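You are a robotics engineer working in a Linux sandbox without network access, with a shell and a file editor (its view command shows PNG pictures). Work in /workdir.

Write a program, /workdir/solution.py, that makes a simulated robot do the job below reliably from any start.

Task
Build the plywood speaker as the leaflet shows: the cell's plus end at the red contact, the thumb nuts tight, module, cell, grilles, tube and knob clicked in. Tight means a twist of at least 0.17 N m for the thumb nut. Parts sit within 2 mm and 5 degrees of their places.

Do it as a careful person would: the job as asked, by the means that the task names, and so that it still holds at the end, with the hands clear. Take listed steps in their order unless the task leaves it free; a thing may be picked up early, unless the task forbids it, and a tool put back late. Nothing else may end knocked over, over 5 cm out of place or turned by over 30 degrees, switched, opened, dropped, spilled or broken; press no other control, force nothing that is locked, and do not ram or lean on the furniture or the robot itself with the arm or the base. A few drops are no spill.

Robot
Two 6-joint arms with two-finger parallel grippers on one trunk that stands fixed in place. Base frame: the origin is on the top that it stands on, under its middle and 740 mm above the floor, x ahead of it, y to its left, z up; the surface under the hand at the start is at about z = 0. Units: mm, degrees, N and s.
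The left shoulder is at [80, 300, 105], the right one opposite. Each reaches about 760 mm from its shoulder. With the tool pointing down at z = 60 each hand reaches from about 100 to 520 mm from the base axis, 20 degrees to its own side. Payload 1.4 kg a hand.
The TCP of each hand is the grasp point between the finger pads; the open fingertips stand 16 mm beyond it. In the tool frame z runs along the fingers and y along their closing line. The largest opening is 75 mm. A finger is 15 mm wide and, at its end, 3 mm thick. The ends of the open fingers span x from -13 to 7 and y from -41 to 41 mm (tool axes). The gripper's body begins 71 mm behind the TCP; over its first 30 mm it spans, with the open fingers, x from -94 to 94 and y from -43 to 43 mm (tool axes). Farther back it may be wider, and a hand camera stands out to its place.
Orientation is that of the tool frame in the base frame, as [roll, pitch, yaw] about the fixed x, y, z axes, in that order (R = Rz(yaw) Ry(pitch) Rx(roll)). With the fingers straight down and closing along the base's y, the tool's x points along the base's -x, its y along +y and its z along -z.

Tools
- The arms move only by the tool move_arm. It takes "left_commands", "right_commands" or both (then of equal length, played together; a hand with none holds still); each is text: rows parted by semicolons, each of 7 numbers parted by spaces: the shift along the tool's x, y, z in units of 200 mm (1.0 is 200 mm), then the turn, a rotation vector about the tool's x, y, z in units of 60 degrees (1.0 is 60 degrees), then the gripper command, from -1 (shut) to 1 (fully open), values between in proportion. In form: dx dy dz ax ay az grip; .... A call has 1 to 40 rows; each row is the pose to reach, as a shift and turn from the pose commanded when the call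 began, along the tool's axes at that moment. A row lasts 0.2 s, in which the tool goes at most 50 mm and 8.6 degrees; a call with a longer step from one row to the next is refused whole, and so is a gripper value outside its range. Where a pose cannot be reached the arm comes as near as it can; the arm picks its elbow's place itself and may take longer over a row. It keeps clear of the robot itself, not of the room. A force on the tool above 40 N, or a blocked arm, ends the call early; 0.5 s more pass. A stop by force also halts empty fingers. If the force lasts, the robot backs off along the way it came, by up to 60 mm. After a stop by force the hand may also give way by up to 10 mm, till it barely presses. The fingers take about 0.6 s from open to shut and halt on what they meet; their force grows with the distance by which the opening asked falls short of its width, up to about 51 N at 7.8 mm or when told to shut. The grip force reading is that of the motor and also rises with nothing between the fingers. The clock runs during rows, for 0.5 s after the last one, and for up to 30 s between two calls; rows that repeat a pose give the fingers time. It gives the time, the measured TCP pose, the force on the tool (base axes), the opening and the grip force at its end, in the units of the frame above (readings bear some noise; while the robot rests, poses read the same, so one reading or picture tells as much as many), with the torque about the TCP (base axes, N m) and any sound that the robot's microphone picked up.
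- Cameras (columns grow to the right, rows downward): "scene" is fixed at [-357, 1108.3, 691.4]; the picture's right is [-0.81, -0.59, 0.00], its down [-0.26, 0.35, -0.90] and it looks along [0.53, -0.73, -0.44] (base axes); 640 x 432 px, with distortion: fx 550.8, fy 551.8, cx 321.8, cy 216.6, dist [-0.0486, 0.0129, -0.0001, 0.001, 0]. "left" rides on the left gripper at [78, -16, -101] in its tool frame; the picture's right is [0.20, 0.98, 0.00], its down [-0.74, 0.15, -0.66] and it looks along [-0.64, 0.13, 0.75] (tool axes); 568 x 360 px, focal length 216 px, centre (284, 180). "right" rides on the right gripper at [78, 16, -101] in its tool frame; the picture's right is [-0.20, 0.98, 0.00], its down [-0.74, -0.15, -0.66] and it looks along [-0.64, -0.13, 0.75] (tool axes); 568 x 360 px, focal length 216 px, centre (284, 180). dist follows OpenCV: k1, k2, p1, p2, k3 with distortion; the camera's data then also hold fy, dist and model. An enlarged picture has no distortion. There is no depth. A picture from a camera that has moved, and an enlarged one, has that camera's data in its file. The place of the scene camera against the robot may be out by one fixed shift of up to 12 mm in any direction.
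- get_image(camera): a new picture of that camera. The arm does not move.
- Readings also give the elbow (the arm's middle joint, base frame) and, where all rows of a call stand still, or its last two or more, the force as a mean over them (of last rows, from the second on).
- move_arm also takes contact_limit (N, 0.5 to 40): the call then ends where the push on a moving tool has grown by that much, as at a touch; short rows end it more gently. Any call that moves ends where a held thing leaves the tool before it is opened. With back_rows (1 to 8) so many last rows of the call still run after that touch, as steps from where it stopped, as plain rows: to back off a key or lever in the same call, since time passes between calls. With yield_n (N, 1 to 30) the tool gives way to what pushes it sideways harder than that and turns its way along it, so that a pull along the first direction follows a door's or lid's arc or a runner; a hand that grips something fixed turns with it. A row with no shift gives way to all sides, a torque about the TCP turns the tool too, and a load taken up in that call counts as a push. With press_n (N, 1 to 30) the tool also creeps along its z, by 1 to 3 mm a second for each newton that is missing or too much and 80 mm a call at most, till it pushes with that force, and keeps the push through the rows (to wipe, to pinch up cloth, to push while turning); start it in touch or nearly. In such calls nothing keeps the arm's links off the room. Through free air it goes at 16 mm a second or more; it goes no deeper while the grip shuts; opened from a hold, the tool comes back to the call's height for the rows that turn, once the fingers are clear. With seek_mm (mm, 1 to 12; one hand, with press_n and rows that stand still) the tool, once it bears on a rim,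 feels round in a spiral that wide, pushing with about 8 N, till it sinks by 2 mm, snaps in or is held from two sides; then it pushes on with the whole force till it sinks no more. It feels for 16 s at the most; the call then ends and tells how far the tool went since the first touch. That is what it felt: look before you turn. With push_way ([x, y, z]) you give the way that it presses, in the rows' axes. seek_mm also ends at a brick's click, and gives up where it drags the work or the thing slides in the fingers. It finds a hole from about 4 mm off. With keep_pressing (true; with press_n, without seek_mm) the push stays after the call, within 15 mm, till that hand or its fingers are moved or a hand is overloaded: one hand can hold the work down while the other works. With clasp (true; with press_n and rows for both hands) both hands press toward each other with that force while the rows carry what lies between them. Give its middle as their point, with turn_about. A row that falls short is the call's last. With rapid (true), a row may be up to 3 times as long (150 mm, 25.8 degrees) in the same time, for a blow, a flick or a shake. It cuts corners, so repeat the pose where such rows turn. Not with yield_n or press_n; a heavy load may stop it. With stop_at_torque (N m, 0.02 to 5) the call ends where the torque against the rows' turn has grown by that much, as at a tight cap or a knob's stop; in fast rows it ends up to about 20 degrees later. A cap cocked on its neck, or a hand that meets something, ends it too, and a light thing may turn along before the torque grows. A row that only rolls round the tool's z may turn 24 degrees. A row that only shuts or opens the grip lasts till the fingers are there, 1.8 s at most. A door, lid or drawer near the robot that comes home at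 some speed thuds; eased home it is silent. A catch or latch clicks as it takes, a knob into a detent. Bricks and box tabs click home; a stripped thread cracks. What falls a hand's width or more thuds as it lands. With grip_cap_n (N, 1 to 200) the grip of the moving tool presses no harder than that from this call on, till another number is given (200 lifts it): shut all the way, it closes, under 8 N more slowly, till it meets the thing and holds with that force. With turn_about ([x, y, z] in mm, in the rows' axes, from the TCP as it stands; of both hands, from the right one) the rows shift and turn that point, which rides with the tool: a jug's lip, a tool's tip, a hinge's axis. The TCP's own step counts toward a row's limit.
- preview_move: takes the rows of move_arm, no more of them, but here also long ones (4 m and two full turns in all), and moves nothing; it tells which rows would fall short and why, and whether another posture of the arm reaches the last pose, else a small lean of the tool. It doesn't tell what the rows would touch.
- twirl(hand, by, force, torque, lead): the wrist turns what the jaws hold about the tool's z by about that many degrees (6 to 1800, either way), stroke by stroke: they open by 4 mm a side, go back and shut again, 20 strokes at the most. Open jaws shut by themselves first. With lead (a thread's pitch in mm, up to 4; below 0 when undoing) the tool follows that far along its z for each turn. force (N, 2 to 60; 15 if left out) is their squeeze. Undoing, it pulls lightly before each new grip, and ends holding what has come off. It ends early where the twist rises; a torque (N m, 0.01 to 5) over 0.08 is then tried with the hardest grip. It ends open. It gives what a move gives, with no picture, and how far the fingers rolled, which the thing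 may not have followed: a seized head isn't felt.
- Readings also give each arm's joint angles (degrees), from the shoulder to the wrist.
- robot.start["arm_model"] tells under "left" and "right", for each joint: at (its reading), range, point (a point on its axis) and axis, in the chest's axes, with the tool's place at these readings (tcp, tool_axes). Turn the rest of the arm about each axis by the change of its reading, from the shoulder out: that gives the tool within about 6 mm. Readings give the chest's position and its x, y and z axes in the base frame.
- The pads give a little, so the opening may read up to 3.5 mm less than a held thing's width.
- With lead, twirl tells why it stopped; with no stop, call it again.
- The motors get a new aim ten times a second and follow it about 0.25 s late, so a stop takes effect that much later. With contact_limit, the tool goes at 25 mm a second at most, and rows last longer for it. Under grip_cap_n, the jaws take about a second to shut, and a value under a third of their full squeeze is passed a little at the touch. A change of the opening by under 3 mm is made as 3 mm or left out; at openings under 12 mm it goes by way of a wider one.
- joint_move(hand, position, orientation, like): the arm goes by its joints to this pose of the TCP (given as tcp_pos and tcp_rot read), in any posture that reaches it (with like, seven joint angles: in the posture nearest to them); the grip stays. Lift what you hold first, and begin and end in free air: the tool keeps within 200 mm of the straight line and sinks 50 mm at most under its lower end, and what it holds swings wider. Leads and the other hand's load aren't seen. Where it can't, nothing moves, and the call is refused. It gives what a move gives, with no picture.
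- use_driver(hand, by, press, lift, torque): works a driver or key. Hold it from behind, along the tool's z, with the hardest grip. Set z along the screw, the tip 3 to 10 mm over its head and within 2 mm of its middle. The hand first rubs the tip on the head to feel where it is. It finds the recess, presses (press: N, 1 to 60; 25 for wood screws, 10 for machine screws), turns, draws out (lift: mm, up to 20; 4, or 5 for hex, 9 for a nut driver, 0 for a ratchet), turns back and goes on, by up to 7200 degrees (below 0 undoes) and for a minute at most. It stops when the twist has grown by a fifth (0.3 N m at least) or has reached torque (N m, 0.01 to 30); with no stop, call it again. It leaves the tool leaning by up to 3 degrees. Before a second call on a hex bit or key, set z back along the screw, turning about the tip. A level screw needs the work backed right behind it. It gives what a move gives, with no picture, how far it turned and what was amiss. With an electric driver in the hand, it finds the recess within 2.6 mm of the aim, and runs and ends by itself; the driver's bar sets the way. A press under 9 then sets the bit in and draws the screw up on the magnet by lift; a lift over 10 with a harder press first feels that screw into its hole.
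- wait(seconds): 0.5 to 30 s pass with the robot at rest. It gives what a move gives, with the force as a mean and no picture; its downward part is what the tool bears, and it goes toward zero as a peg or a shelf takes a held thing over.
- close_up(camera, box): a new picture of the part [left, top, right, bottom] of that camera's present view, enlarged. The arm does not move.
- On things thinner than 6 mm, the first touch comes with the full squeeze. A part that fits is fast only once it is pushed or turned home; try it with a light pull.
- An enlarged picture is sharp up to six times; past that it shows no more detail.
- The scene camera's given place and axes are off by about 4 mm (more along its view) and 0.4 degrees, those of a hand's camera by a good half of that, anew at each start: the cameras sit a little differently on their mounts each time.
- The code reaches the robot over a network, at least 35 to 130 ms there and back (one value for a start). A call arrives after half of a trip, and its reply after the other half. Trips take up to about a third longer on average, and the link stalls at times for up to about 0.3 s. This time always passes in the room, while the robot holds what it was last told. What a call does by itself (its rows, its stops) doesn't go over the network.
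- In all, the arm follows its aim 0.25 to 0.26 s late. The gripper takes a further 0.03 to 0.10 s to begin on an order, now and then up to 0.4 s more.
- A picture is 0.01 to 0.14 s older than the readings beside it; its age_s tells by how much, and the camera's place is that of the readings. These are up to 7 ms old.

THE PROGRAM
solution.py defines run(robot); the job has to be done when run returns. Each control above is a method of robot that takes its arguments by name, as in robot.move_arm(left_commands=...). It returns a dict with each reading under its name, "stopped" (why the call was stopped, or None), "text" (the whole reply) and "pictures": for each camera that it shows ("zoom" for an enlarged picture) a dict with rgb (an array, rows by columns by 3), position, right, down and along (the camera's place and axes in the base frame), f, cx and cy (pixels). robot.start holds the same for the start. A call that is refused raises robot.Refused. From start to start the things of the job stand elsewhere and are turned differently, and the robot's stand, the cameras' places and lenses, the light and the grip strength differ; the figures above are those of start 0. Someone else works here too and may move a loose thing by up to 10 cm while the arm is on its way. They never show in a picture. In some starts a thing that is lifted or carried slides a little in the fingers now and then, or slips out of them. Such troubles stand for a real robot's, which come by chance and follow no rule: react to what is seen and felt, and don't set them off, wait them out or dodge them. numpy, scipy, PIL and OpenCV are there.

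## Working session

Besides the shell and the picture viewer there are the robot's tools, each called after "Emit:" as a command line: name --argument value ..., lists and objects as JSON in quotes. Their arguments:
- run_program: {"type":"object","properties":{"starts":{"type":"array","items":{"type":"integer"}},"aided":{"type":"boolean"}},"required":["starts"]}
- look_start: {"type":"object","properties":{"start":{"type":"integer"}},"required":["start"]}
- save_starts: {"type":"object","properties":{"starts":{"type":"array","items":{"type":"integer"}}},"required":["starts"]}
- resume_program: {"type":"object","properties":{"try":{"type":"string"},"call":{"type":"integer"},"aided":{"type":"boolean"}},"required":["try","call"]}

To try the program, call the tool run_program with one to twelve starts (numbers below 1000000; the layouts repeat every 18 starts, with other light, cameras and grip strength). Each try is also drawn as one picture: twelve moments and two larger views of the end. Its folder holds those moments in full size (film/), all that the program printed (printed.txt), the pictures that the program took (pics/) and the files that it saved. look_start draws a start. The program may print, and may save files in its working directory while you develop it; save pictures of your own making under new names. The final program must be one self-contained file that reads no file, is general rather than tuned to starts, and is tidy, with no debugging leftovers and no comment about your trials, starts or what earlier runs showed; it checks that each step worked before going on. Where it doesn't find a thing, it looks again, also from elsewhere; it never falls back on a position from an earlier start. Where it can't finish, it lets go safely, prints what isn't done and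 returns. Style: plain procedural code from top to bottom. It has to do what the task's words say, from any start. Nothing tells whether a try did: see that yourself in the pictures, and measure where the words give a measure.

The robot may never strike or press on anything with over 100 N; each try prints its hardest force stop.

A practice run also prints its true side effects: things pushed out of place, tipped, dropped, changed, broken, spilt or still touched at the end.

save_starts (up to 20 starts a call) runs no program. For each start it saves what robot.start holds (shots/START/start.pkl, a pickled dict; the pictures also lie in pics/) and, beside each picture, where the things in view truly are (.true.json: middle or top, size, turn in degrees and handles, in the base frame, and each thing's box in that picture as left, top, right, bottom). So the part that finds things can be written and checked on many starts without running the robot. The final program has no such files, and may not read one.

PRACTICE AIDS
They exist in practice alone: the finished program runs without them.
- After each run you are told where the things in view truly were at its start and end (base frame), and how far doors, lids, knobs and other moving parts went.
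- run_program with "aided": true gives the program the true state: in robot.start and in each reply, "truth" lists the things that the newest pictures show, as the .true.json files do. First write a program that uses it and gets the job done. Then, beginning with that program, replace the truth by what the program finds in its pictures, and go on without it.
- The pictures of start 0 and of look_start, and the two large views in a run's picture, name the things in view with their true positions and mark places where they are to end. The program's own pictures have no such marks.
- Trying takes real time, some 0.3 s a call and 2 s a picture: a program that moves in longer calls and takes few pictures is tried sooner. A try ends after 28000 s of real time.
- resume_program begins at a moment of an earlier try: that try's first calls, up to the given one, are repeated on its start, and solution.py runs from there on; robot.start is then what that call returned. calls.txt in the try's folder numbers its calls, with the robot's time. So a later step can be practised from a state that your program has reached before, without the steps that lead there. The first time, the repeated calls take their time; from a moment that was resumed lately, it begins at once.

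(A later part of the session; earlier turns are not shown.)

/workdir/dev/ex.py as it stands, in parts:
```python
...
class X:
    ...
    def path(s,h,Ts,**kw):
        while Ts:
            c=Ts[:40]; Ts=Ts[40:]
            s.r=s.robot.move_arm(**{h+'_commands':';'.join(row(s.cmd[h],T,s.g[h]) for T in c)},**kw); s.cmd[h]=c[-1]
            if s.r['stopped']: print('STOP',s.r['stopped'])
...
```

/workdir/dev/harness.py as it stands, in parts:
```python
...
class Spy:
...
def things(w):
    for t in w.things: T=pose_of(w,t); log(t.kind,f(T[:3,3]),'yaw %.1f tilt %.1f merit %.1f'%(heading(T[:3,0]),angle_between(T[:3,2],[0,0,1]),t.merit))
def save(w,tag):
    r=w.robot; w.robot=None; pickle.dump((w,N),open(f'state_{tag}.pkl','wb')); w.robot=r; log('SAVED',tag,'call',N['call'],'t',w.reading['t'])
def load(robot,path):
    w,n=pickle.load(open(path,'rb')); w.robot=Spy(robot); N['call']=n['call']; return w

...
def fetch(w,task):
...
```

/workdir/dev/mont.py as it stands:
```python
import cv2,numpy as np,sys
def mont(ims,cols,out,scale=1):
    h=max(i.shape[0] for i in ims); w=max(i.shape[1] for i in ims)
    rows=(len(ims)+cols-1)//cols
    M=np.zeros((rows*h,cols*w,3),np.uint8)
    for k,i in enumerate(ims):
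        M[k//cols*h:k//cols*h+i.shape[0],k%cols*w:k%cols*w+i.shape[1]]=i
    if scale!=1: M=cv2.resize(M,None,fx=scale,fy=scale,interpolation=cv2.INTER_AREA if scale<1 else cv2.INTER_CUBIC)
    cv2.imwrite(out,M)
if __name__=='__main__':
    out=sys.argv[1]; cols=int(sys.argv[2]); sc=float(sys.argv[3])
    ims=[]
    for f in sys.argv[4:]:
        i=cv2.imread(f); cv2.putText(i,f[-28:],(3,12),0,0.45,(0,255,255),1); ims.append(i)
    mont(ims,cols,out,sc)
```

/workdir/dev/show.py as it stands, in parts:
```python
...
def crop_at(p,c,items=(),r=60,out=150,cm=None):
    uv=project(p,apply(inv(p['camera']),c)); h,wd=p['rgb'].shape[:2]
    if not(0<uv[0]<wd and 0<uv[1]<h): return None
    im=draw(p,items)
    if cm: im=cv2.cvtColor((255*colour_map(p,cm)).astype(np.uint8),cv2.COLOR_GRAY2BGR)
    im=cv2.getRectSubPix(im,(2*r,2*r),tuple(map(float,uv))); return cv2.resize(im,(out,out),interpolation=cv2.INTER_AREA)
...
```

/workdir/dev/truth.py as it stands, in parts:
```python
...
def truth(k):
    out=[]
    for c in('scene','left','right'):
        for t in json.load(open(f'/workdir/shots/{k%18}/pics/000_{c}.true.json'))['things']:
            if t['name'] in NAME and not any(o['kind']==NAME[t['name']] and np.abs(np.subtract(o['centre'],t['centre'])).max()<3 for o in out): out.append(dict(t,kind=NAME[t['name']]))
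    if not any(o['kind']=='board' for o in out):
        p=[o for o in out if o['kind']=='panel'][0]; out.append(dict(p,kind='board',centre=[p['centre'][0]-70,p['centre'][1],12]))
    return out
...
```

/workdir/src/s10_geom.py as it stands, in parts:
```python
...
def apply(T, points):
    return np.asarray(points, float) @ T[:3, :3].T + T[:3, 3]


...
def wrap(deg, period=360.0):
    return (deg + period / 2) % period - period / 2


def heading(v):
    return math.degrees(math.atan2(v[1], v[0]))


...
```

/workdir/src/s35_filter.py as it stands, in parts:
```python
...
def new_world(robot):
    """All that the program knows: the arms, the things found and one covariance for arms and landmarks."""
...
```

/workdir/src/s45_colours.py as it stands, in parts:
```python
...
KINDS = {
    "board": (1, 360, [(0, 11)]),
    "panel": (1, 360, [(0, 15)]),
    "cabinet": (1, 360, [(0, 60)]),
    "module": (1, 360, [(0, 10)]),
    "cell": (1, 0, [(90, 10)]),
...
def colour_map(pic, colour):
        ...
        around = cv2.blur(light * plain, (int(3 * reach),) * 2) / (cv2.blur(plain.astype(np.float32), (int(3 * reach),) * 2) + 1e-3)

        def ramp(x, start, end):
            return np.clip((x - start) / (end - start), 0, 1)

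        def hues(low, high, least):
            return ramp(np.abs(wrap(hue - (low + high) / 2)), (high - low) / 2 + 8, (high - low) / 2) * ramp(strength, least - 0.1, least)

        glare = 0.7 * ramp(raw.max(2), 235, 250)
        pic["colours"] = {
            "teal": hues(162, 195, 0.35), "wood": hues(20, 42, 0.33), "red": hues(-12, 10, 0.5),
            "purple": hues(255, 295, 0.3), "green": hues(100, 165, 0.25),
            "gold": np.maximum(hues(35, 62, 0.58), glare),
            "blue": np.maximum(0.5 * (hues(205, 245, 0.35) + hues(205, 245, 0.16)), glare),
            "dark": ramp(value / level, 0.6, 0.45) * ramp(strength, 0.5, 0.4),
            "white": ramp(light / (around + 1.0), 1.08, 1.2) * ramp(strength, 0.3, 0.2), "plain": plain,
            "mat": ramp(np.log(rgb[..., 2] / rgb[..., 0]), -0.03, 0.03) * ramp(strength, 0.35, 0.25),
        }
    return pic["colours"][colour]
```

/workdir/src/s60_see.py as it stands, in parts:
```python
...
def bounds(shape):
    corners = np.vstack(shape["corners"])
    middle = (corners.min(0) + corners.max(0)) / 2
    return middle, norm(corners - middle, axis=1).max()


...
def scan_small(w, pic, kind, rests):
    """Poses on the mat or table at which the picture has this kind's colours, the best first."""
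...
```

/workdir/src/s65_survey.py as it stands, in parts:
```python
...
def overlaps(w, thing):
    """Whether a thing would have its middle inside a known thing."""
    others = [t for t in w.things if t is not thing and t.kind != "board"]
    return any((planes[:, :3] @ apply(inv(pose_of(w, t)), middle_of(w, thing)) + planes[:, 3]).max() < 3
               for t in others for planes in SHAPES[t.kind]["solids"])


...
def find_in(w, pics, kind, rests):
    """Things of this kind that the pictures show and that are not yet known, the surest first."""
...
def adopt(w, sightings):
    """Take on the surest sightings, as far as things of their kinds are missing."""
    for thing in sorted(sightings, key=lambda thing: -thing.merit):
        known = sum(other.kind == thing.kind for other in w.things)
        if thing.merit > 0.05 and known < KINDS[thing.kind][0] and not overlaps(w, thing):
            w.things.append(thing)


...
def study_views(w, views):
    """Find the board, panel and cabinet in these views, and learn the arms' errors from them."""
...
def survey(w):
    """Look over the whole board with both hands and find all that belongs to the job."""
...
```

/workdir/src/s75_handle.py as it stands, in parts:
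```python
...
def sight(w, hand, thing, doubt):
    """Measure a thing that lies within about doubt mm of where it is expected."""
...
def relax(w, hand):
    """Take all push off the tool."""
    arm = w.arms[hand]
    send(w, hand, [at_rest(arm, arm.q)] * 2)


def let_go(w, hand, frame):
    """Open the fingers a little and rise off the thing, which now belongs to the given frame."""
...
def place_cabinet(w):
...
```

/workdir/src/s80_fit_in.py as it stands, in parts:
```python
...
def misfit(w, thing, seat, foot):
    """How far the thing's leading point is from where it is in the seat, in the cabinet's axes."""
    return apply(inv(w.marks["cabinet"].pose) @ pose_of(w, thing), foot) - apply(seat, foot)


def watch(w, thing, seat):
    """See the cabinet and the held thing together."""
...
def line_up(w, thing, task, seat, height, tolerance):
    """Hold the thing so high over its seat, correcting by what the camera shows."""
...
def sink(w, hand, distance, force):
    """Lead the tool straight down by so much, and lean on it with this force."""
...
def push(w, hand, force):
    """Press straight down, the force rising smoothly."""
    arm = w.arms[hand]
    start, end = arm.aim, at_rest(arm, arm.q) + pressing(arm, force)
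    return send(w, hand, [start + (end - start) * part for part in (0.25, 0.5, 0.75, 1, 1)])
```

```bash
cd /workdir; cat src/s75_handle.py src/s80_fit_in.py dev/harness.py dev/lib.py solution.py; cat dev/lg.sh dev/dm.py dev/t_small.py dev/show.py dev/truth.py
```

```text
# ---------------------------------------------------------------- taking things and setting them down

def corners_of(thing, T):
    return apply(T, np.vstack(SHAPES[thing.kind]["corners"]))


def look(w, hand):
    """Learn from a wide picture where the hand is against the landmarks. Returns those that it confirms."""
    pic = take_picture(w, hand)
    names = [name for name in LANDMARKS[::-1] if name in w.marks and w.marks[name].frame == "base"]
    return [name for name in names if track(w, pic, name)]


def sight(w, hand, thing, doubt):
    """Measure a thing that lies within about doubt mm of where it is expected."""
    seen = look(w, hand)
    if thing.kind in LANDMARKS:
        return thing.kind in seen
    T = pose_of(w, thing)
    pic = zoom_on(w, hand, corners_of(thing, T), 6 + 2 * doubt)
    if pic is None:
        return False
    tilted = 1 + 3 * (min(abs(wrap(angle_between(T[:3, 2], [0, 0, 1]), 90)), 3) > 2)
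    found = fit_thing(w, pic, thing, T, spread_for(T, [doubt, doubt, 0.6 * tilted, tilted, tilted, 1.5 * doubt]))
    if merit_of(found) < 0.45:
        return False
    set_pose(w, thing, found["pose"], thing.frame)
    return True


def measure_held(w, hand, pic=None):
    """See how the thing sits in the fingers: as it was taken, or else slid."""
    arm, thing = w.arms[hand], w.arms[hand].held
    if abs(arm.gap - thing.width) > 4.5:
        raise Trouble(f"the {thing.kind} has left the fingers")
    pic = pic or zoom_on(w, hand, corners_of(thing, pose_of(w, thing)), 10)
    T, fits = true_tool(arm), []
    for sigmas in ([1, 0.5, 0.5, 0.5, 0.8, 0.8], [4, 0.7, 3, 1.5, 7, 3]):
        fits.append(fit_thing(w, pic, thing, T @ thing.anchor, spread_for(thing.anchor, sigmas)))
        if fits[0]["share"] > 0.72 and fits[0]["strain"] < 4:
            break
    found = fits[-1] if fits[-1]["share"] > fits[0]["share"] + 0.08 or fits[0]["strain"] > 5 else fits[0]
    if found["share"] < 0.4:
        raise Trouble(f"the {thing.kind} is not seen in the fingers")
    thing.pose = inv(T) @ found["pose"]
    if found is not fits[0]:
        thing.anchor = thing.pose


def widest_opening(w, thing, T, width):
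    """The widest useful opening at which the fingers still stay clear of what stands beside the thing."""
    solids = obstacles(w, [thing])
    gaps = [min(width + more, 75) for more in (18, 13, 9, 6)]
    free = [clearances(solids, T[None], hand_points(gap), 2.5, 0.01)[0] for gap in gaps]
    return gaps[int(np.argmax(np.array(free) > max(free) - 0.3))]


def take(w, thing, plan):
    """Look at the thing from above, grip it as planned and lift it."""
    hand, arm = plan.hand, w.arms[plan.hand]
    park(w, OTHER[hand])
    planned = pose_of(w, thing)
    relation = inv(planned) @ plan.tool
    height = corners_of(thing, planned)[:, 2].max() - apply(plan.tool, [0, 0, 16])[2]
    arm.grip = widest_opening(w, thing, plan.tool, plan.grip.width) / 37.5 - 1
    travel(w, hand, raised(arm, joints_for(arm, plan.tool), height + 18))
    for lift, doubt, tolerance in ((min(height + 3, 16), 5, 1.5), (0, 1.5, 0.8)):
        if not sight(w, hand, thing, doubt):
            thing.merit = -1.0
            raise Trouble(f"the {thing.kind} is not where it was")
        T = pose_of(w, thing) @ relation
        if norm(to_vector(inv(plan.tool) @ T)) > 18:
            return False
        straight(w, hand, shift(z=lift) @ T)
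        arrived = settle(w, hand, shift(z=lift) @ T, tolerance)
    if not arrived and norm(to_vector(inv(T) @ true_tool(arm))[:3] * [0.6, 0.6, 1]) > 2.5:
        thing.shunned.append(arm.q)
        raise Trouble(f"the fingers do not get to the {thing.kind}")
    held = inv(true_tool(arm)) @ pose_of(w, thing)
    open_to(w, hand, 0)
    if abs(arm.gap - plan.grip.width + 1) > 3.5:
        thing.shunned.append(arm.q)
        raise Trouble(f"the fingers missed the {thing.kind}")
    arm.held, thing.frame, thing.width = thing, hand, arm.gap
    thing.pose = thing.anchor = centred(held, inv(relation))
    if thing.kind in LANDMARKS:
        loosen(w, thing.kind, [3, 3, 1.5, 1, 1, 1.5], forget=True)
    rise(w, hand, 24)
    measure_held(w, hand)
    return True


def centred(before, planned):
    """How a thing sits once the pads have shut on it: they leave it only its shift and turn in their plane."""
    move = to_vector(before @ inv(planned) @ shift(z=10))
    return from_vector(move * [1, 0, 1, 0, 1, 0]) @ shift(z=-10) @ planned


def pressing(arm, force):
    """What the joints' aims must lead by for the tool to push straight down with this force."""
    return jacobian(arm.hand, arm.q)[2] * -force / STIFFNESS


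def dip(w, hand, distance):
    """Lower the tool a few mm by the shoulder alone, so that the wrist's friction keeps its aim."""
    arm = w.arms[hand]
    step = np.eye(6)[1] * (distance / -jacobian(hand, arm.q)[2, 1] + arm.drag[:, 1].mean())
    return send(w, hand, [at_rest(arm, arm.q) + step * part for part in (0.5, 0.75, 1, 1)])


def relax(w, hand):
    """Take all push off the tool."""
    arm = w.arms[hand]
    send(w, hand, [at_rest(arm, arm.q)] * 2)


def let_go(w, hand, frame):
    """Open the fingers a little and rise off the thing, which now belongs to the given frame."""
    arm, thing = w.arms[hand], w.arms[hand].held
    relax(w, hand)
    set_pose(w, thing, pose_of(w, thing), frame)
    arm.held = None
    open_to(w, hand, max(widest_opening(w, thing, true_tool(arm), thing.width + 1), 13))
    rise(w, hand, corners_of(thing, pose_of(w, thing))[:, 2].max() - apply(true_tool(arm), [0, 0, 16])[2] + 14)


def set_down(w, thing, stops):
    """Put the held thing on the mat at one of these poses."""
    hand, arm = thing.frame, w.arms[thing.frame]
    _, T = way_to_put(w, thing, stops, 10)
    if T is None:
        raise Trouble(f"the {thing.kind} cannot be set down as it is held")
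    on_board = inv(w.marks["board"].pose) @ T
    travel(w, hand, raised(arm, joints_for(arm, T @ inv(thing.pose)), 18))
    look(w, hand)
    measure_held(w, hand)
    goal = shift(z=2) @ w.marks["board"].pose @ on_board @ inv(thing.pose)
    straight(w, hand, goal)
    settle(w, hand, goal, 2.0)
    dip(w, hand, 5)
    let_go(w, hand, "base" if thing.kind in LANDMARKS else "board")
    if thing.kind not in LANDMARKS:
        T = pose_of(w, thing)
        set_pose(w, thing, pose(turn_onto(T[:3, 2], stops[0][:3, 2] * [1, 1, 1]) @ T[:3, :3], [*T[:2, 3], stops[0][2, 3]]), "board")
    sight(w, hand, thing, 5)


def cabinet_place(w):
    """Where both hands can work on the cabinet: along the board's near edge, near the robot's middle."""
    cabinet, board = w.marks["cabinet"], w.marks["board"].pose
    solids = obstacles(w, [cabinet])
    places = [board @ pose(rz(-90), (-100, y, 60)) for y in range(-60, 61, 5)]
    return min(places, key=lambda T: abs(T[1, 3] - 10) + 30 * max(12 - free_gap(solids, "cabinet", T), 0))


def place_cabinet(w):
    cabinet = w.marks["cabinet"]
    for _ in range(4):
        goal = cabinet_place(w)
        off = to_vector(inv(goal) @ cabinet.pose)
        if abs(off[0]) < 20 and -6 < off[1] < 12 and norm(off[3:5]) < 1.5 and abs(off[5]) < 4:
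            return
        plan = plan_move(w, cabinet, [goal], 15)
        if take(w, cabinet, plan):
            set_down(w, cabinet, plan.stops or [goal])
# ---------------------------------------------------------------- fitting a part into the cabinet

def job(kind, seat, entry, foot, levers, tolerance=0.45):
    """A part's seat in the cabinet's frame, the height over it at which the part first meets anything,
    the point of the part that leads the way, and how its turns weigh against its shifts."""
    return SimpleNamespace(kind=kind, seat=seat, entry=entry, foot=np.array(foot, float), levers=levers, tolerance=tolerance)


JOBS = [job("cell", pose(ry(90), (0, 22, -35)), 16, (0, 0, 0), (0.1, 0.4, 0.3), 0.5),
        job("module", shift(0, -24, -20.4), 5, (0, -10, 0), (0.2, 0.3, 0.35), 0.4)]
JOBS += [job("partition", shift(x, 0, 0), 46, (0, 0, -46), (0.6, 0.3, 0.5)) for x in (44, -44)]
JOBS += [job("panel", shift(0, 0, 5), 18, (0, 0, -5), (0.5, 0.8, 2.0), 0.6)]
JOBS += [job("nut", shift(123 * a, 40 * b, 20), 10, (0, 0, -15), (0.3, 0.3, 0.02)) for a, b in CORNERS]
JOBS += [job("driver", shift(x, 0, 11), 28, (0, 0, -20), (0.4, 0.4, 0.02), 0.8) for x in (84, -84)]
JOBS += [job("grille", shift(x, 0, 15), 6, (0, 0, -10), (0.5, 0.5, 0.02)) for x in (84, -84)]
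JOBS += [job("tube", shift(0, 22, 12), 23, (0, 0, -30), (0.3, 0.3, 0.02)),
         job("knob", shift(0, -24, 23), 12, (0, 0, -16), (0.3, 0.3, 0.02))]


def misfit(w, thing, seat, foot):
    """How far the thing's leading point is from where it is in the seat, in the cabinet's axes."""
    return apply(inv(w.marks["cabinet"].pose) @ pose_of(w, thing), foot) - apply(seat, foot)


def watch(w, thing, seat):
    """See the cabinet and the held thing together."""
    hand, cabinet = thing.frame, w.marks["cabinet"]
    seen = "cabinet" in look(w, hand)
    points = np.vstack([corners_of(thing, pose_of(w, thing)), corners_of(thing, cabinet.pose @ seat)])
    pic = zoom_on(w, hand, points, 14, 3.5)
    if not (track(w, pic, "cabinet") or seen):
        raise Trouble("the cabinet is not where it was")
    measure_held(w, hand, pic)


def line_up(w, thing, task, seat, height, tolerance):
    """Hold the thing so high over its seat, correcting by what the camera shows."""
    hand = thing.frame
    for _ in range(4):
        goal = w.marks["cabinet"].pose @ shift(z=height) @ seat @ inv(thing.pose)
        settle(w, hand, goal, tolerance, apply(thing.pose, task.foot), task.levers)
        watch(w, thing, seat)
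        off = misfit(w, thing, seat, task.foot) - [0, 0, height]
        if norm(off * [1, 1, 0.4]) < 1.2 * tolerance:
            return


def sink(w, hand, distance, force):
    """Lead the tool straight down by so much, and lean on it with this force."""
    arm = w.arms[hand]
    step = joints_for(arm, shift(z=-distance) @ true_tool(arm)) - arm.q
    lead = np.clip(step / 0.3, -1, 1) * arm.drag.mean(0) + pressing(arm, force)
    parts = np.linspace(0, 1, int(distance / 4) + 3)[1:]
    return send(w, hand, [at_rest(arm, arm.q) + step * part + lead * min(2 * part, 1) for part in [*parts, 1]])


def push(w, hand, force):
    """Press straight down, the force rising smoothly."""
    arm = w.arms[hand]
    start, end = arm.aim, at_rest(arm, arm.q) + pressing(arm, force)
    return send(w, hand, [start + (end - start) * part for part in (0.25, 0.5, 0.75, 1, 1)])
# dev wrapper: logging, annotated pictures, checkpoints
import sys,os,traceback; sys.path.insert(0,'/workdir/dev')
os.environ['OMP_NUM_THREADS']='1'; os.environ['OPENBLAS_NUM_THREADS']='1'
import lib
from lib import *
LOG=open('log.txt','a',buffering=1); N=dict(call=0,pic=0,depth=0)
def log(*a): print('[%d]'%N['call']+' '*N['depth'],*a,file=LOG)
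def f(v,n=1): return '('+' '.join(('%.'+str(n)+'f')%x for x in np.ravel(v))+')'
class Spy:
    def __init__(s,r): s.r=r; s.start=r.start; s.Refused=r.Refused
    def __getattr__(s,k):
        fn=getattr(s.r,k)
        def g(**kw):
            out=fn(**kw); N['call']+=1; t=out.get('text','')
            snd=[l for l in t.split('\n') if any(x in l.lower() for x in('click','thud','crack','sound','heard','short','could not','reach'))]
            if out.get('stopped') or snd or k in('twirl',): log('   !',k,out.get('stopped'),snd, t if k=='twirl' and N.get('verbose') else '')
            return out
        return g
def spy(name,after):
    fn=getattr(lib,name)
    def g(*a,**kw):
        N['depth']+=1
        try: r=fn(*a,**kw)
        finally: N['depth']-=1
        after(r,*a,**kw); return r
    setattr(lib,name,g)
def keep(pic,items,tag):
    N['pic']+=1; os.makedirs('dbg',exist_ok=True); cv2.imwrite('dbg/%03d_%s.jpg'%(N['pic'],tag),draw(pic,items),[1,88]); return N['pic']
def fit_log(r,w,pic,thing,T,spread):
    if not w.surveyed or N.get('quiet'): return
    n=keep(pic,[(SHAPES[thing.kind],r['T'],blockers(w,pic,SHAPES[thing.kind],r['T'],thing))],thing.kind)
    pickle.dump(dict(pic={k:v for k,v in pic.items() if k not in('tones','distances','colours')},T=r['T'],guess=inv(pic['camera'])@T,kind=thing.kind,blockers=[(b[0],b[1],b[2]) for b in blockers(w,pic,SHAPES[thing.kind],r['T'],thing)]),open('dbg/%03d.pkl'%n,'wb')) if N.get('pkl') else 0
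    log('fit#%d'%n,thing.kind,'z%.1f'%(pic['f']/216),'e%.2f c%.2f n%d s%.1f'%(r['share'],r['colour'],r['count'],r['strain']),'d',f(r['pose'][:3,3]-T[:3,3]),f(T[:3,:3]@to_vector(inv(T)@r['pose'])[3:]))
spy('fit_thing',fit_log)
_find=lib.find_in
def quiet_find(*a):
    N['quiet']=1; r=_find(*a); N['quiet']=0; return r
lib.find_in=quiet_find
def tl(w,h): T=true_tool(w.arms[h]); return f(T[:3,3])
spy('settle',lambda r,w,h,T,tol,*a:log('settle',r,'tol',tol,f(true_tool(w.arms[h])[:3,3]-T[:3,3]),f(T[:3,:3]@to_vector(inv(T)@true_tool(w.arms[h]))[3:])))
spy('travel',lambda r,w,h,q:log('travel',h,tl(w,h),'q',f(w.arms[h].q,0),'miss',f(w.arms[h].q-q)) if w.surveyed else 0)
spy('open_to',lambda r,w,h,g,**k:log('open_to %.0f gap %.1f force %.0f'%(g,w.arms[h].gap,w.reading[h+'_finger_force'])))
spy('dip',lambda r,w,h,d:log('dip',d,tl(w,h),f(w.reading[h+'_ft_force'])))
spy('plan_move',lambda p,w,t,g,l:log('PLAN',t.kind,f(pose_of(w,t)[:3,3],0),p.hand,'cost %.1f'%p.cost,'lean %.0f'%angle_between(p.tool[:3,2],[0,0,-1]),'stop',None if p.stops is None else f(p.stops[0][:3,3],0),'t=%.0f'%w.reading['t']))
spy('measure_held',lambda r,w,h,pic=None:log('held',f(w.arms[h].held.pose[:3,3]),'z',f(w.arms[h].held.pose[:3,2],3),'gap %.1f'%w.arms[h].gap))
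def things(w):
    for t in w.things: T=pose_of(w,t); log(t.kind,f(T[:3,3]),'yaw %.1f tilt %.1f merit %.1f'%(heading(T[:3,0]),angle_between(T[:3,2],[0,0,1]),t.merit))
def save(w,tag):
    r=w.robot; w.robot=None; pickle.dump((w,N),open(f'state_{tag}.pkl','wb')); w.robot=r; log('SAVED',tag,'call',N['call'],'t',w.reading['t'])
def load(robot,path):
    w,n=pickle.load(open(path,'rb')); w.robot=Spy(robot); N['call']=n['call']; return w

def rel(w,thing,seat):
    T=inv(w.marks['cabinet'].pose)@pose_of(w,thing); return f(T[:3,3]-seat[:3,3],2)+f(seat[:3,:3]@to_vector(inv(seat)@T)[3:])
def snap(w,hand,pts,tag,margin=14):
    p=zoom_on(w,hand,pts,margin); N['pic']+=1; cv2.imwrite('dbg/%03d_%s.jpg'%(N['pic'],tag),draw(p,[]),[1,90]); log('snap',N['pic'],tag)
for nm in ('sink','push'):
    if hasattr(lib,nm): spy(nm,lambda r,w,h,*a,nm=nm:log(nm,a,tl(w,h),'F',f(w.reading[h+'_ft_force']),'clicks',w.clicks))
if hasattr(lib,'misfit'): spy('misfit',lambda r,w,t,seat,*a:log('misfit',rel(w,t,seat)))
def fetch(w,task):
    cab=w.marks['cabinet']
    for _ in range(4):
        th=[t for t in w.things if t.kind==task.kind and not t.done]; goal=cab.pose@task.seat
        th=min(th,key=lambda t:norm(pose_of(w,t)[:3,3]-goal[:3,3]))
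        plan=lib.plan_move(w,th,[goal],task.entry+4)
        if not lib.take(w,th,plan): continue
        if plan.stops: lib.set_down(w,th,plan.stops); continue
        _,T=way_to_put(w,th,[cab.pose@task.seat],task.entry+4); seat=inv(cab.pose)@T; h=th.frame
        lib.travel(w,h,raised(w.arms[h],joints_for(w.arms[h],shift(z=task.entry+4)@T@inv(th.pose)),8))
        lib.watch(w,th,seat); return th,seat
# loads all src/s*.py into this namespace + dev helpers
import glob,pickle,json,time
for _f in sorted(glob.glob('/workdir/src/s*.py')): exec(compile(open(_f).read(),_f,'exec'))
np.set_printoptions(precision=2,suppress=True,linewidth=170)
cv2.setNumThreads(1)
def camT(p): return pose(Rotation.from_matrix(np.array([p['right'],p['down'],p['along']]).T).as_matrix(),p['position'])
def draw(pic,items,sc=1,box=None,gamma=0.7):
    im=(255*(pic['rgb'][...,::-1]/255.)**gamma).astype(np.uint8); x0=y0=0
    if box: x0,y0,x1,y1=box; im=im[y0:y1,x0:x1]
    im=cv2.resize(im,None,fx=sc,fy=sc,interpolation=cv2.INTER_CUBIC if sc>=1 else cv2.INTER_AREA)
    for k,it in enumerate(items):
        pts,_=visible_edges(pic,it[0],it[1],it[2] if len(it)>2 else ())
        for u,v in (project(pic,apply(it[1],pts))-[x0,y0]+0.5)*sc-0.5:
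            cv2.circle(im,(int(round(u*16)),int(round(v*16))),14,[(0,255,0),(255,0,255),(0,255,255),(0,0,255)][k%4],-1,cv2.LINE_AA,4)
    return im
def small(p,n=3):
    q={k:v for k,v in p.items() if k not in('tones','distances')}
    q.update(rgb=cv2.resize(p['rgb'],None,fx=1/n,fy=1/n,interpolation=cv2.INTER_AREA),f=p['f']/n,cx=p['cx']/n,cy=p['cy']/n); return q
from mont import mont
import sys; sys.path.insert(0,'/workdir/dev')
from harness import *
class Stop(Exception): pass
def grab(w,views):
    w.robot=None; pickle.dump((w,views),open('views.pkl','wb')); raise Stop
lib.study_views=grab
def run(robot):
    try: lib.survey(new_world(Spy(robot)))
    except Stop: pass
#!/bin/bash
# lg.sh RUNPREFIX FROMPATTERN [all]
d=$(ls -d /workdir/runs/$1* | tail -1)
if [ -z "$3" ]; then F='fit#[0-9]* (board|panel|cabinet|speaker)'; else F='xxxx'; fi
awk -v p="$2" '$0~p{f=1} f' $d/log.txt | grep -Ev "$F" | cut -c1-140
import sys,glob,cv2; from mont import mont
# dm.py RUN COLS SCALE n n n
d=sorted(glob.glob('/workdir/runs/'+sys.argv[1]+'*'))[-1]; sc=float(sys.argv[3])
mont([cv2.resize(cv2.imread(glob.glob(d+'/dbg/%03d_*.jpg'%int(n))[0]),None,fx=sc,fy=sc,interpolation=cv2.INTER_AREA) for n in sys.argv[4:]],int(sys.argv[2]),'/workdir/v/a.png')
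from lib import *
from truth import truth
import sys
for k in map(int,sys.argv[1:]):
    w,views=pickle.load(open(f'/tmp/w{k}.pkl','rb')); TR=truth(k); t0=time.time()
    B=[t for t in TR if t['kind']=='board'][0]; org=np.r_[B['centre'][:2],11]; s=''
    pics=[p for v in views for p in v.pics[1:]]
    ALL=[]
    for kinds in (SMALL_KINDS[:5],SMALL_KINDS[5:]):
        S=[th for kind in kinds for th in find_in(w,pics,kind,KINDS[kind][2])]; adopt(w,S); ALL+=S
    for kind in SMALL_KINDS:
        out=[]; rej=0; tr=[t for t in TR if t['kind']==kind]
        for th in [t for t in ALL if t.kind==kind]:
            c=apply(th.pose,bounds(SHAPES[kind])[0]); ok=any(th is t for t in w.things)
            d=min([norm(c+org-t['centre']) for t in tr],default=-1)
            if ok or (not rej and not overlaps(w,th) and th.merit>-.1): out.append('%s%.0f:%.1f'%('('*(not ok),d,th.merit)); rej+=not ok
        s+=' %s%s %s%s|'%(kind[:3],'?'*(KINDS[kind][0]-len(tr)),' '.join(out),' MISS'*(KINDS[kind][0]-sum(t.kind==kind for t in w.things)))
    print(k,'%.0fs'%(time.time()-t0),s,flush=True)
    for p in pics:
        for x in('tones','distances','colours'): p.pop(x,0)
    pickle.dump((w,views),open(f'/tmp/ws{k}.pkl','wb'))
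from lib import *
from truth import truth
import sys
def crop_at(p,c,items=(),r=60,out=150,cm=None):
    uv=project(p,apply(inv(p['camera']),c)); h,wd=p['rgb'].shape[:2]
    if not(0<uv[0]<wd and 0<uv[1]<h): return None
    im=draw(p,items)
    if cm: im=cv2.cvtColor((255*colour_map(p,cm)).astype(np.uint8),cv2.COLOR_GRAY2BGR)
    im=cv2.getRectSubPix(im,(2*r,2*r),tuple(map(float,uv))); return cv2.resize(im,(out,out),interpolation=cv2.INTER_AREA)
if __name__=='__main__':
  ims=[]
  for a in sys.argv[1:]:
    k,kind,mode=a.split(':'); k=int(k)
    w,views=pickle.load(open(f'/tmp/ws{k}.pkl','rb')); TR=truth(k); B=[t for t in TR if t['kind']=='board'][0]; org=np.r_[B['centre'][:2],11]
    pics=[p for v in views for p in v.pics[1:]]; row=[]
    if mode!='f':
        for t in [t for t in TR if t['kind']==kind]:
            for p in pics:
                c=apply(w.marks['board'].pose,np.array(t['centre'])-org)
                for cm in (None,mode): row.append(crop_at(p,c,cm=cm,r=50,out=110))
    else:
        for th in [t for t in w.things if t.kind==kind]:
            for p in pics: row.append(crop_at(p,middle_of(w,th),[(SHAPES[kind],inv(p['camera'])@pose_of(w,th))],r=70,out=110))
    row=[r for r in row if r is not None][:10]; ims+=row+[np.zeros((110,110,3),np.uint8)]*(10-len(row))
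  mont(ims,10,'/workdir/v/a.png')
import json,numpy as np
NAME={'speaker cabinet':'cabinet','speaker front panel':'panel','partition':'partition','loudspeaker driver':'driver','amplifier module':'module','rechargeable cell':'cell','thumb nut':'nut','grille':'grille','round knob':'knob','bass tube':'tube','project board':'board'}
def truth(k):
    out=[]
    for c in('scene','left','right'):
        for t in json.load(open(f'/workdir/shots/{k%18}/pics/000_{c}.true.json'))['things']:
            if t['name'] in NAME and not any(o['kind']==NAME[t['name']] and np.abs(np.subtract(o['centre'],t['centre'])).max()<3 for o in out): out.append(dict(t,kind=NAME[t['name']]))
    if not any(o['kind']=='board' for o in out):
        p=[o for o in out if o['kind']=='panel'][0]; out.append(dict(p,kind='board',centre=[p['centre'][0]-70,p['centre'][1],12]))
    return out
if __name__=='__main__':
    for k in range(18):
        T=truth(k); print(k,len(T),[(t['kind'],t['centre'],t['yaw'],t['tilt']) for t in T if t['tilt']>0])
```

```bash
cd /workdir; cat > dev/t_sv.py <<'E'
# full offline survey on runs/017 views
from lib import *
from truth import truth
import sys
for a in sys.argv[1:]:
    k=int(a); w,views=pickle.load(open(sorted(glob.glob(f'/workdir/runs/*_start{k}/views.pkl'))[-1],'rb')); TR=truth(k); t0=time.time()
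    study_views(w,views); w.surveyed=True; t1=time.time()
    B=[t for t in TR if t['kind']=='board'][0]; org=np.r_[B['centre'][:2],11]; s=''
    for n in('cabinet','panel'):
        t=[t for t in TR if t['kind']==n][0]; T=inv(w.marks['board'].pose)@w.marks[n].pose
        s+=' %s %.0f/%.0f'%(n[:3],norm((T[:3,3]+org-t['centre'])[:2]),wrap(heading(T[:3,0])-t['yaw']))
    pics=[p for v in views for p in v.pics[1:]]; ALL=[]
    for kinds in (SMALL_KINDS[:5],SMALL_KINDS[5:]):
        S=[th for kind in kinds for th in find_in(w,pics,kind,KINDS[kind][2])]; adopt(w,S); ALL+=S
    for kind in SMALL_KINDS:
        out=[]; rej=0; tr=[t for t in TR if t['kind']==kind]
        for th in [t for t in ALL if t.kind==kind]:
            c=apply(th.pose,bounds(SHAPES[kind])[0]); ok=any(th is t for t in w.things)
            d=min([norm(c+org-t['centre']) for t in tr],default=-1)
            if ok or (not rej and not overlaps(w,th) and th.merit>-.3): out.append('%s%.0f:%.1f'%('('*(not ok),d,th.merit)); rej+=not ok
        s+=' %s%s %s%s|'%(kind[:3],'?'*(KINDS[kind][0]-len(tr)),' '.join(out),' MISS'*(KINDS[kind][0]-sum(t.kind==kind for t in w.things)))
    print(k,'%.0f+%.0fs'%(t1-t0,time.time()-t1),s,flush=True)
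    for v in views:
      for p in v.pics:
        for x in('tones','distances','colours'): p.pop(x,0)
    pickle.dump((w,views),open(f'/tmp/ws{k}.pkl','wb'))
E
cd dev; export OMP_NUM_THREADS=1 OPENBLAS_NUM_THREADS=1; (python t_sv.py 1 2 6 & python t_sv.py 8 12 15; wait)
```

```text
8 15+77s  cab 1/-0 pan 0/-0 mod 1:0.6| cel 2:0.6| tub 2:1.0| nut 2:1.0 2:0.3 1:0.2 (1:-0.1 MISS| par 1:0.8 10:0.6| dri 1:1.1 2:0.9 (426:0.1| gri 1:1.5 2:0.9| kno? -1:1.1|
1 17+77s  cab 1/0 pan 0/-0 mod 1:0.3| cel 6:0.6| tub 1:0.5| nut 1:0.5 1:0.4 MISS MISS| par 1:1.1 1:0.9| dri 1:0.6 2:0.5 (397:-0.0| gri 1:1.7 2:1.6| kno 1:1.2 (221:-0.1|
2 15+73s  cab 1/0 pan 0/0 mod  MISS| cel 4:0.3| tub 2:0.5| nut 3:0.8 0:0.6 1:0.3 1:0.1| par 5:0.7 1:0.6| dri 1:0.9 10:0.9 (411:0.3| gri 2:2.1 2:1.5| kno 1:1.1 (507:-0.2|
12 15+77s  cab 1/0 pan 0/-0 mod? -1:0.4| cel 2:0.8| tub 2:1.3| nut 1:1.9 2:1.1 1:1.0 1:0.7| par 1:1.1 2:1.0| dri 1:0.9 (253:-0.2 MISS| gri 3:1.0 2:0.6 (571:-0.2| kno 1:0.7 (307:-0.1|
6 15+72s  cab 0/0 pan 0/-0 mod 1:1.0| cel 1:0.4| tub 2:1.3| nut 2:1.3 2:1.1 2:0.6 (1:-0.1 MISS| par 1:1.2 1:1.0| dri 7:0.3 1:0.3| gri 2:1.1 4:0.8 (156:0.3| kno 1:1.1|
15 14+80s  cab 1/0 pan 0/0 mod 1:0.3| cel 6:0.5| tub? -1:1.1| nut? 1:0.8 59:0.7 2:0.7 3:0.6| par 1:1.6 1:0.8| dri 1:1.2 1:0.8 (400:-0.1| gri 2:1.5 10:0.7| kno 2:1.3|
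```

```bash
cd /workdir/dev; python -c "
from truth import truth
for k,kind in((1,'nut'),(6,'nut'),(8,'nut'),(12,'driver'),(2,'module'),(15,'nut')): print(k,[(t['centre'],t['tilt']) for t in truth(k) if t['kind']==kind])
"; cat > show2.py <<'E'
from show import *
ims=[]
for a in sys.argv[1:]:
    k,kind,n,cm=a.split(':'); k=int(k)
    w,views=pickle.load(open(f'/tmp/ws{k}.pkl','rb')); TR=truth(k); B=[t for t in TR if t['kind']=='board'][0]; org=np.r_[B['centre'][:2],11]
    pics=[p for v in views for p in v.pics[1:]]; row=[]
    ts=[t for t in TR if t['kind']==kind]
    if n=='m': ts=[t for t in ts if min([norm(apply(th.pose,bounds(SHAPES[kind])[0])+org-t['centre']) for th in w.things if th.kind==kind],default=99)>12]
    else: ts=[ts[int(n)]]
    for t in ts:
      row=[]
      for p in pics:
        c=apply(w.marks['board'].pose,np.array(t['centre'])-org)
        for m in (None,cm): row.append(crop_at(p,c,cm=m,r=50,out=110))
      row=[r for r in row if r is not None][:10]; ims+=row+[np.zeros((110,110,3),np.uint8)]*(10-len(row))
mont(ims,10,'/workdir/v/a.png')
E
python show2.py 1:nut:m:gold 6:nut:m:gold 8:nut:m:gold 12:driver:m:dark 2:module:0:blue 2:module:0:green
```

```text
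1 [([178.0, -190.0, 19.0], 0), ([230.0, -227.0, 19.0], 0), ([146.0, -265.0, 19.0], 0), ([212.0, -279.0, 19.0], 0)]
6 [([225.0, -277.0, 19.0], 0), ([307.0, -286.0, 19.0], 0), ([200.0, -324.0, 19.0], 0), ([265.0, -365.0, 19.0], 0)]
8 [([164.0, -138.0, 19.0], 0), ([257.0, -179.0, 19.0], 0), ([175.0, -232.0, 19.0], 0), ([230.0, -232.0, 19.0], 0)]
12 [([448.0, 223.0, 28.0], 0), ([540.0, 371.0, 20.0], 68)]
2 [([180.0, 228.0, 39.0], 0)]
15 [([186.0, -143.0, 19.0], 0), ([256.0, -183.0, 19.0], 0), ([213.0, -277.0, 19.0], 0)]
```

View /workdir/v/a.png

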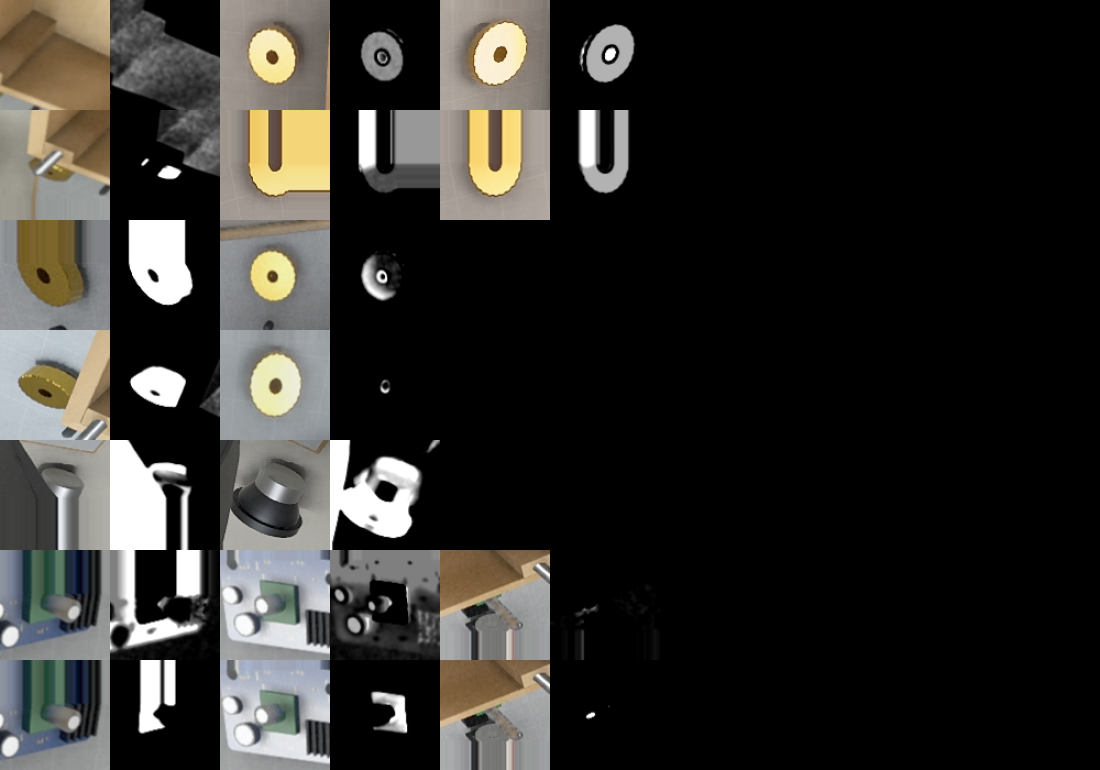

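```bash
cd /workdir; python - <<'E'
import re
p='src/s45_colours.py'; s=open(p).read()
s=s.replace('''        glare = 0.7 * ramp(raw.max(2), 235, 250)
''','''        bright = ramp(light / (around + 1.0), 1.08, 1.2)
        glare = np.maximum(bright, ramp(raw.max(2), 235, 250))
''')
s=s.replace('''"gold": np.maximum(hues(35, 62, 0.58), glare),''','''"gold": np.maximum(hues(35, 62, 0.58), glare * np.maximum(hues(44, 66, 0.22), 0.7 * ramp(raw.max(2), 235, 250))),''')
s=s.replace('''hues(205, 245, 0.16)), glare),''','''hues(205, 245, 0.16)), 0.8 * glare),''')
s=s.replace('''"white": ramp(light / (around + 1.0), 1.08, 1.2) * ramp''','''"white": bright * ramp''')
open(p,'w').write(s)
E
cd dev; cat > t_one.py <<'E'
from lib import *
from truth import truth
import sys
for a in sys.argv[1:]:
    k,kind=a.split(':'); k=int(k); w,views=pickle.load(open(f'/tmp/ws{k}.pkl','rb')); TR=truth(k)
    B=[t for t in TR if t['kind']=='board'][0]; org=np.r_[B['centre'][:2],11]; tr=[t for t in TR if t['kind']==kind]
    w.things=[t for t in w.things if t.kind!=kind]; pics=[p for v in views for p in v.pics[1:]]
    S=find_in(w,pics,kind,KINDS[kind][2])
    print(a,' '.join('%.0f:%.1f'%(min([norm(apply(th.pose,bounds(SHAPES[kind])[0])+org-t['centre']) for t in tr],default=-1),th.merit) for th in S))
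E
export OMP_NUM_THREADS=1 OPENBLAS_NUM_THREADS=1; (python t_one.py 1:nut 6:nut 8:nut 2:nut 15:nut 12:nut & python t_one.py 2:module 1:module 15:module 12:driver 6:driver; wait); python show2.py 1:nut:m:gold 6:nut:m:gold 8:nut:m:gold 12:driver:m:dark 2:module:0:blue
```

```text
1:nut 1:0.8 1:0.6 1:0.5 3:0.4
6:nut 2:1.3 2:1.1 3:0.8 2:0.6
8:nut 2:1.2 1:0.7 2:0.6 1:0.2
2:nut 3:0.9 0:0.6 1:0.3 1:0.1
15:nut 1:1.0 5:0.7 59:0.7 2:0.7 1:0.7
12:nut 1:1.9 1:1.2 2:1.1 1:0.7
2:module 1:0.1
1:module 1:0.4
15:module 1:0.4
12:driver 1:0.9 253:-0.2 336:-0.3 260:-0.3 280:-0.5 286:-0.5 99:-1.1 127:-1.2 154:-1.5
6:driver 7:0.3 1:0.3 379:-0.5 384:-0.6 409:-0.7 319:-0.8 647:-1.2 203:-1.6 194:-1.8
```

```bash
cd /workdir/dev; cat > t_drv.py <<'E'
from show import *
k=12; w,views=pickle.load(open(f'/tmp/ws{k}.pkl','rb')); TR=truth(k)
B=[t for t in TR if t['kind']=='board'][0]; org=np.r_[B['centre'][:2],11]; t=[t for t in TR if t['kind']=='driver'][1]; print(t)
c=apply(w.marks['board'].pose,np.array(t['centre'])-org); pics=[p for v in views for p in v.pics[1:]]; ims=[]
print(c,apply(inv(w.marks['board'].pose),c))
for p in pics:
    im=crop_at(p,c,r=70,out=210)
    if im is None: continue
    S=scan_small(w,p,'driver',KINDS['driver'][2]); print([np.round(T[:3,3]) for T in S])
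    ims+=[crop_at(p,c,[(SHAPES['driver'],inv(p['camera'])@T) for T in S],r=70,out=210),crop_at(p,c,cm='dark',r=70,out=210)]
mont(ims,4,'/workdir/v/a.png')
E
python t_drv.py
```

```text
{'name': 'loudspeaker driver', 'centre': [540.0, 371.0, 20.0], 'size': [52.0, 52.0, 34.0], 'yaw': 71.0, 'tilt': 68, 'foot_top_z': [-20.0, 61.0], 'box': [121, 269, 148, 294], 'kind': 'driver'}
[538.46 369.66  20.03] [200. 348.   9.]
[array([332., 388.,  26.]), array([300., 372.,  37.]), array([428., 300.,  37.]), array([440., 300.,  37.]), array([428., 220.,  37.]), array([324., 392.,  26.])]
[array([548., 356.,  26.]), array([536., 380.,  26.]), array([560., 392.,  26.]), array([556., 356.,  26.]), array([424., 232.,  37.]), array([524., 376.,  26.]), array([516., 348.,  26.])]
```

View /workdir/v/a.png

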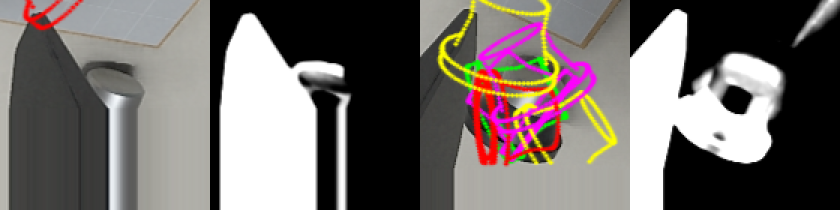

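```bash
cd /workdir
cat > solution.py <<'E'
import sys; sys.path.insert(0,'/workdir/dev')
from harness import *
N['pkl']=1
def put(w,task,forces=(6,12,18,24,30,38,46)):
    th,seat=fetch(w,task); h=th.frame
    lib.line_up(w,th,task,seat,task.entry+2,task.tolerance)
    lib.dip(w,h,5); lib.relax(w,h)
    off=lib.misfit(w,th,seat,task.foot)
    lib.sink(w,h,max(off[2],0),2); lib.relax(w,h); lib.watch(w,th,seat); lib.misfit(w,th,seat,task.foot)
    c=w.clicks
    for F in forces:
        lib.push(w,h,F)
        if w.clicks>c: break
    lib.relax(w,h); lib.watch(w,th,seat); lib.misfit(w,th,seat,task.foot)
    lib.let_go(w,h,'cabinet'); lib.sight(w,h,th,2); lib.misfit(w,th,seat,task.foot); th.done=True
def run(robot):
    w=new_world(Spy(robot))
    lib.survey(w); things(w); lib.place_cabinet(w); save(w,'cab')
    put(w,JOBS[0]); save(w,'cell')
    JOBS[1].entry=8
    put(w,JOBS[1]); save(w,'module')
E
```

```text
(no output)
```

Emit:
run_program --starts '[0]'

```text
start 0: the program crashed; ended at 124 s after 87 calls; force stops 0; side effects: speaker kit is still touched; picture: runs/018_start0/film.png
truly, at the start (base frame, mm): speaker cabinet middle [260.0, 123.0, 49.0], turned -90.0 degrees; speaker front panel middle [410.0, 123.0, 24.0], turned -90.0 degrees; partition middle [340.0, 323.0, 34.0], turned -90.0 degrees; loudspeaker driver middle [448.0, 323.0, 28.0], turned -90.0 degrees; partition middle [340.0, 383.0, 34.0], turned -90.0 degrees; loudspeaker driver middle [466.0, 523.0, 21.0], turned 174.0 degrees; amplifier module middle [230.0, 328.0, 39.0], turned -90.0 degrees; rechargeable cell middle [230.0, 418.0, 22.0], turned -90.0 degrees; thumb nut middle [242.0, -172.0, 19.0], turned -127.0 degrees; thumb nut middle [306.0,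 -183.0, 19.0], turned -146.0 degrees; grille middle [464.0, -64.0, 16.0], turned -161.0 degrees; grille middle [492.0, -192.0, 16.0], turned 109.0 degrees; round knob middle [360.0, -160.0, 19.0], turned 16.0 degrees; folded grey t-shirt middle [364.0, -441.0, 29.0], turned -89.0 degrees; folded grey t-shirt middle [381.0, -436.0, 9.0], turned -91.0 degrees; project board middle [340.0, 123.0, 12.0], turned -90.0 degrees
truly, at the end (base frame, mm): speaker cabinet middle [237.0, 119.0, 49.0], turned -90.0 degrees; speaker front panel middle [410.0, 123.0, 24.0], turned -90.0 degrees; partition middle [340.0, 323.0, 34.0], turned -90.0 degrees; loudspeaker driver middle [448.0, 323.0, 28.0], turned -90.0 degrees; partition middle [340.0, 383.0, 34.0], turned -90.0 degrees; loudspeaker driver middle [466.0, 523.0, 21.0], turned 174.0 degrees; amplifier module middle [230.0, 328.0, 39.0], turned -90.0 degrees; rechargeable cell middle [230.0, 418.0, 22.0], turned -90.0 degrees; thumb nut middle [242.0, -172.0, 19.0], turned -127.0 degrees; thumb nut middle [306.0, -183.0, 19.0], turned -146.0 degrees; grille middle [464.0, -64.0, 16.0], turned -161.0 degrees; grille middle [492.0, -192.0, 16.0], turned 109.0 degrees; bass tube middle [350.0, -82.0, 26.0], turned -90.0 degrees; round knob middle [360.0, -160.0, 19.0], turned 16.0 degrees; folded grey t-shirt middle [364.0, -441.0, 29.0], turned -89.0 degrees; folded grey t-shirt middle [381.0, -436.0, 9.0], turned -91.0 degrees
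Traceback (most recent call last):
  File "solution.py", line 19, in run
    put(w,JOBS[0]); save(w,'cell')
    ~~~^^^^^^^^^^^
  File "solution.py", line 5, in put
    th,seat=fetch(w,task); h=th.frame
            ~~~~~^^^^^^^^
  File "/workdir/dev/harness.py", line 66, in fetch
    if not lib.take(w,th,plan): continue
           ~~~~~~~~^^^^^^^^^^^
  File "/workdir/src/s75_handle.py", line 78, in take
    raise Trouble(f"the fingers do not get to the {thing.kind}")
lib.Trouble: the fingers do not get to the cell
```

```bash
cd /workdir; dev/lg.sh 018 . | head -70
```

```text
[54] board (347.5 129.2 11.1) yaw 1.4 tilt 0.0 merit 0.0
[54] panel (417.4 130.8 26.1) yaw -88.6 tilt 0.1 merit 0.0
[54] cabinet (267.1 127.0 70.7) yaw -88.6 tilt 0.4 merit 0.0
[54] nut (318.0 -77.4 25.4) yaw 0.0 tilt 0.9 merit 2.1
[54] partition (341.6 328.5 57.1) yaw 91.9 tilt 0.9 merit 1.6
[54] tube (362.7 -75.4 38.8) yaw 0.7 tilt 0.9 merit 1.5
[54] partition (340.3 388.5 56.9) yaw 92.0 tilt 0.7 merit 1.3
[54] nut (256.8 -168.5 25.8) yaw 0.7 tilt 1.9 merit 1.3
[54] nut (321.2 -178.2 25.9) yaw 0.1 tilt 2.2 merit 1.2
[54] nut (253.8 -37.5 24.3) yaw -1.5 tilt 3.6 merit 0.9
[54] module (231.5 329.9 21.6) yaw -88.4 tilt 0.3 merit 0.9
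[54] cell (229.9 421.6 21.7) yaw -82.2 tilt 87.2 merit 0.9
[54] knob (374.3 -153.4 27.8) yaw 5.1 tilt 1.3 merit 1.2
[54] grille (477.4 -56.3 20.1) yaw 0.3 tilt 0.2 merit 0.8
[54] grille (508.4 -177.7 19.7) yaw 3.4 tilt 0.5 merit 0.5
[54] driver (464.3 552.6 25.6) yaw 95.9 tilt 68.3 merit 0.5
[54] driver (450.8 332.0 44.2) yaw 0.2 tilt 0.6 merit 0.4
[54] PLAN cabinet (267 127 71) left cost 0.7 lean 0 stop None t=47
[55] travel right (253.2 -373.7 156.8) q (-19 -4 102 87 91 -7) miss (-0.1 0.3 0.1 -3.1 -0.1 0.1)
[56] travel left (217.1 127.2 116.4) q (54 -1 108 75 88 -34) miss (0.0 0.1 0.3 -0.1 0.2 0.2)
[58] settle True tol 1.5 (0.1 -0.3 -0.5) (0.4 0.1 -0.1)
[60] settle True tol 0.8 (0.2 0.1 0.7) (0.0 -0.2 0.0)
[61] open_to 0 gap 5.6 force 51
[63] held (0.1 48.8 2.8) z (0.002 0.004 -1.000) gap 5.6
[64] travel left (197.3 120.9 87.6) q (58 -1 114 69 87 -31) miss (-0.0 0.7 0.3 -0.2 -0.4 0.1)
[66] held (0.1 48.8 2.8) z (0.003 0.005 -1.000) gap 5.6
[69] settle True tol 2.0 (-1.6 0.1 -0.4) (0.1 0.6 0.1)
[70] dip 5 (196.8 120.7 73.1) (-1.6 4.2 3.2)
[72] open_to 25 gap 24.6 force 0
[74] SAVED cab call 74 t 104.5
[74] PLAN cell (230 421 22) left cost 7.3 lean 10 stop None t=104
[75] travel left (231.1 422.4 64.7) q (-23 -6 125 73 91 -112) miss (-0.0 0.4 0.0 0.1 0.4 -0.2)
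[77] fit#15 cell z2.6 e0.72 c1.00 n156 s2.5 d (-0.1 -0.3 -0.9) (5.1 8.5 0.1)
[79] settle True tol 1.5 (-0.6 -0.4 -0.2) (-0.6 0.5 0.4)
[81] fit#17 cell z2.9 e0.76 c0.94 n163 s0.6 d (-0.6 -0.1 -0.4) (-0.1 -0.2 -0.8)
[87] settle False tol 0.8 (-3.4 -1.1 2.1) (-0.2 0.5 0.1)
```

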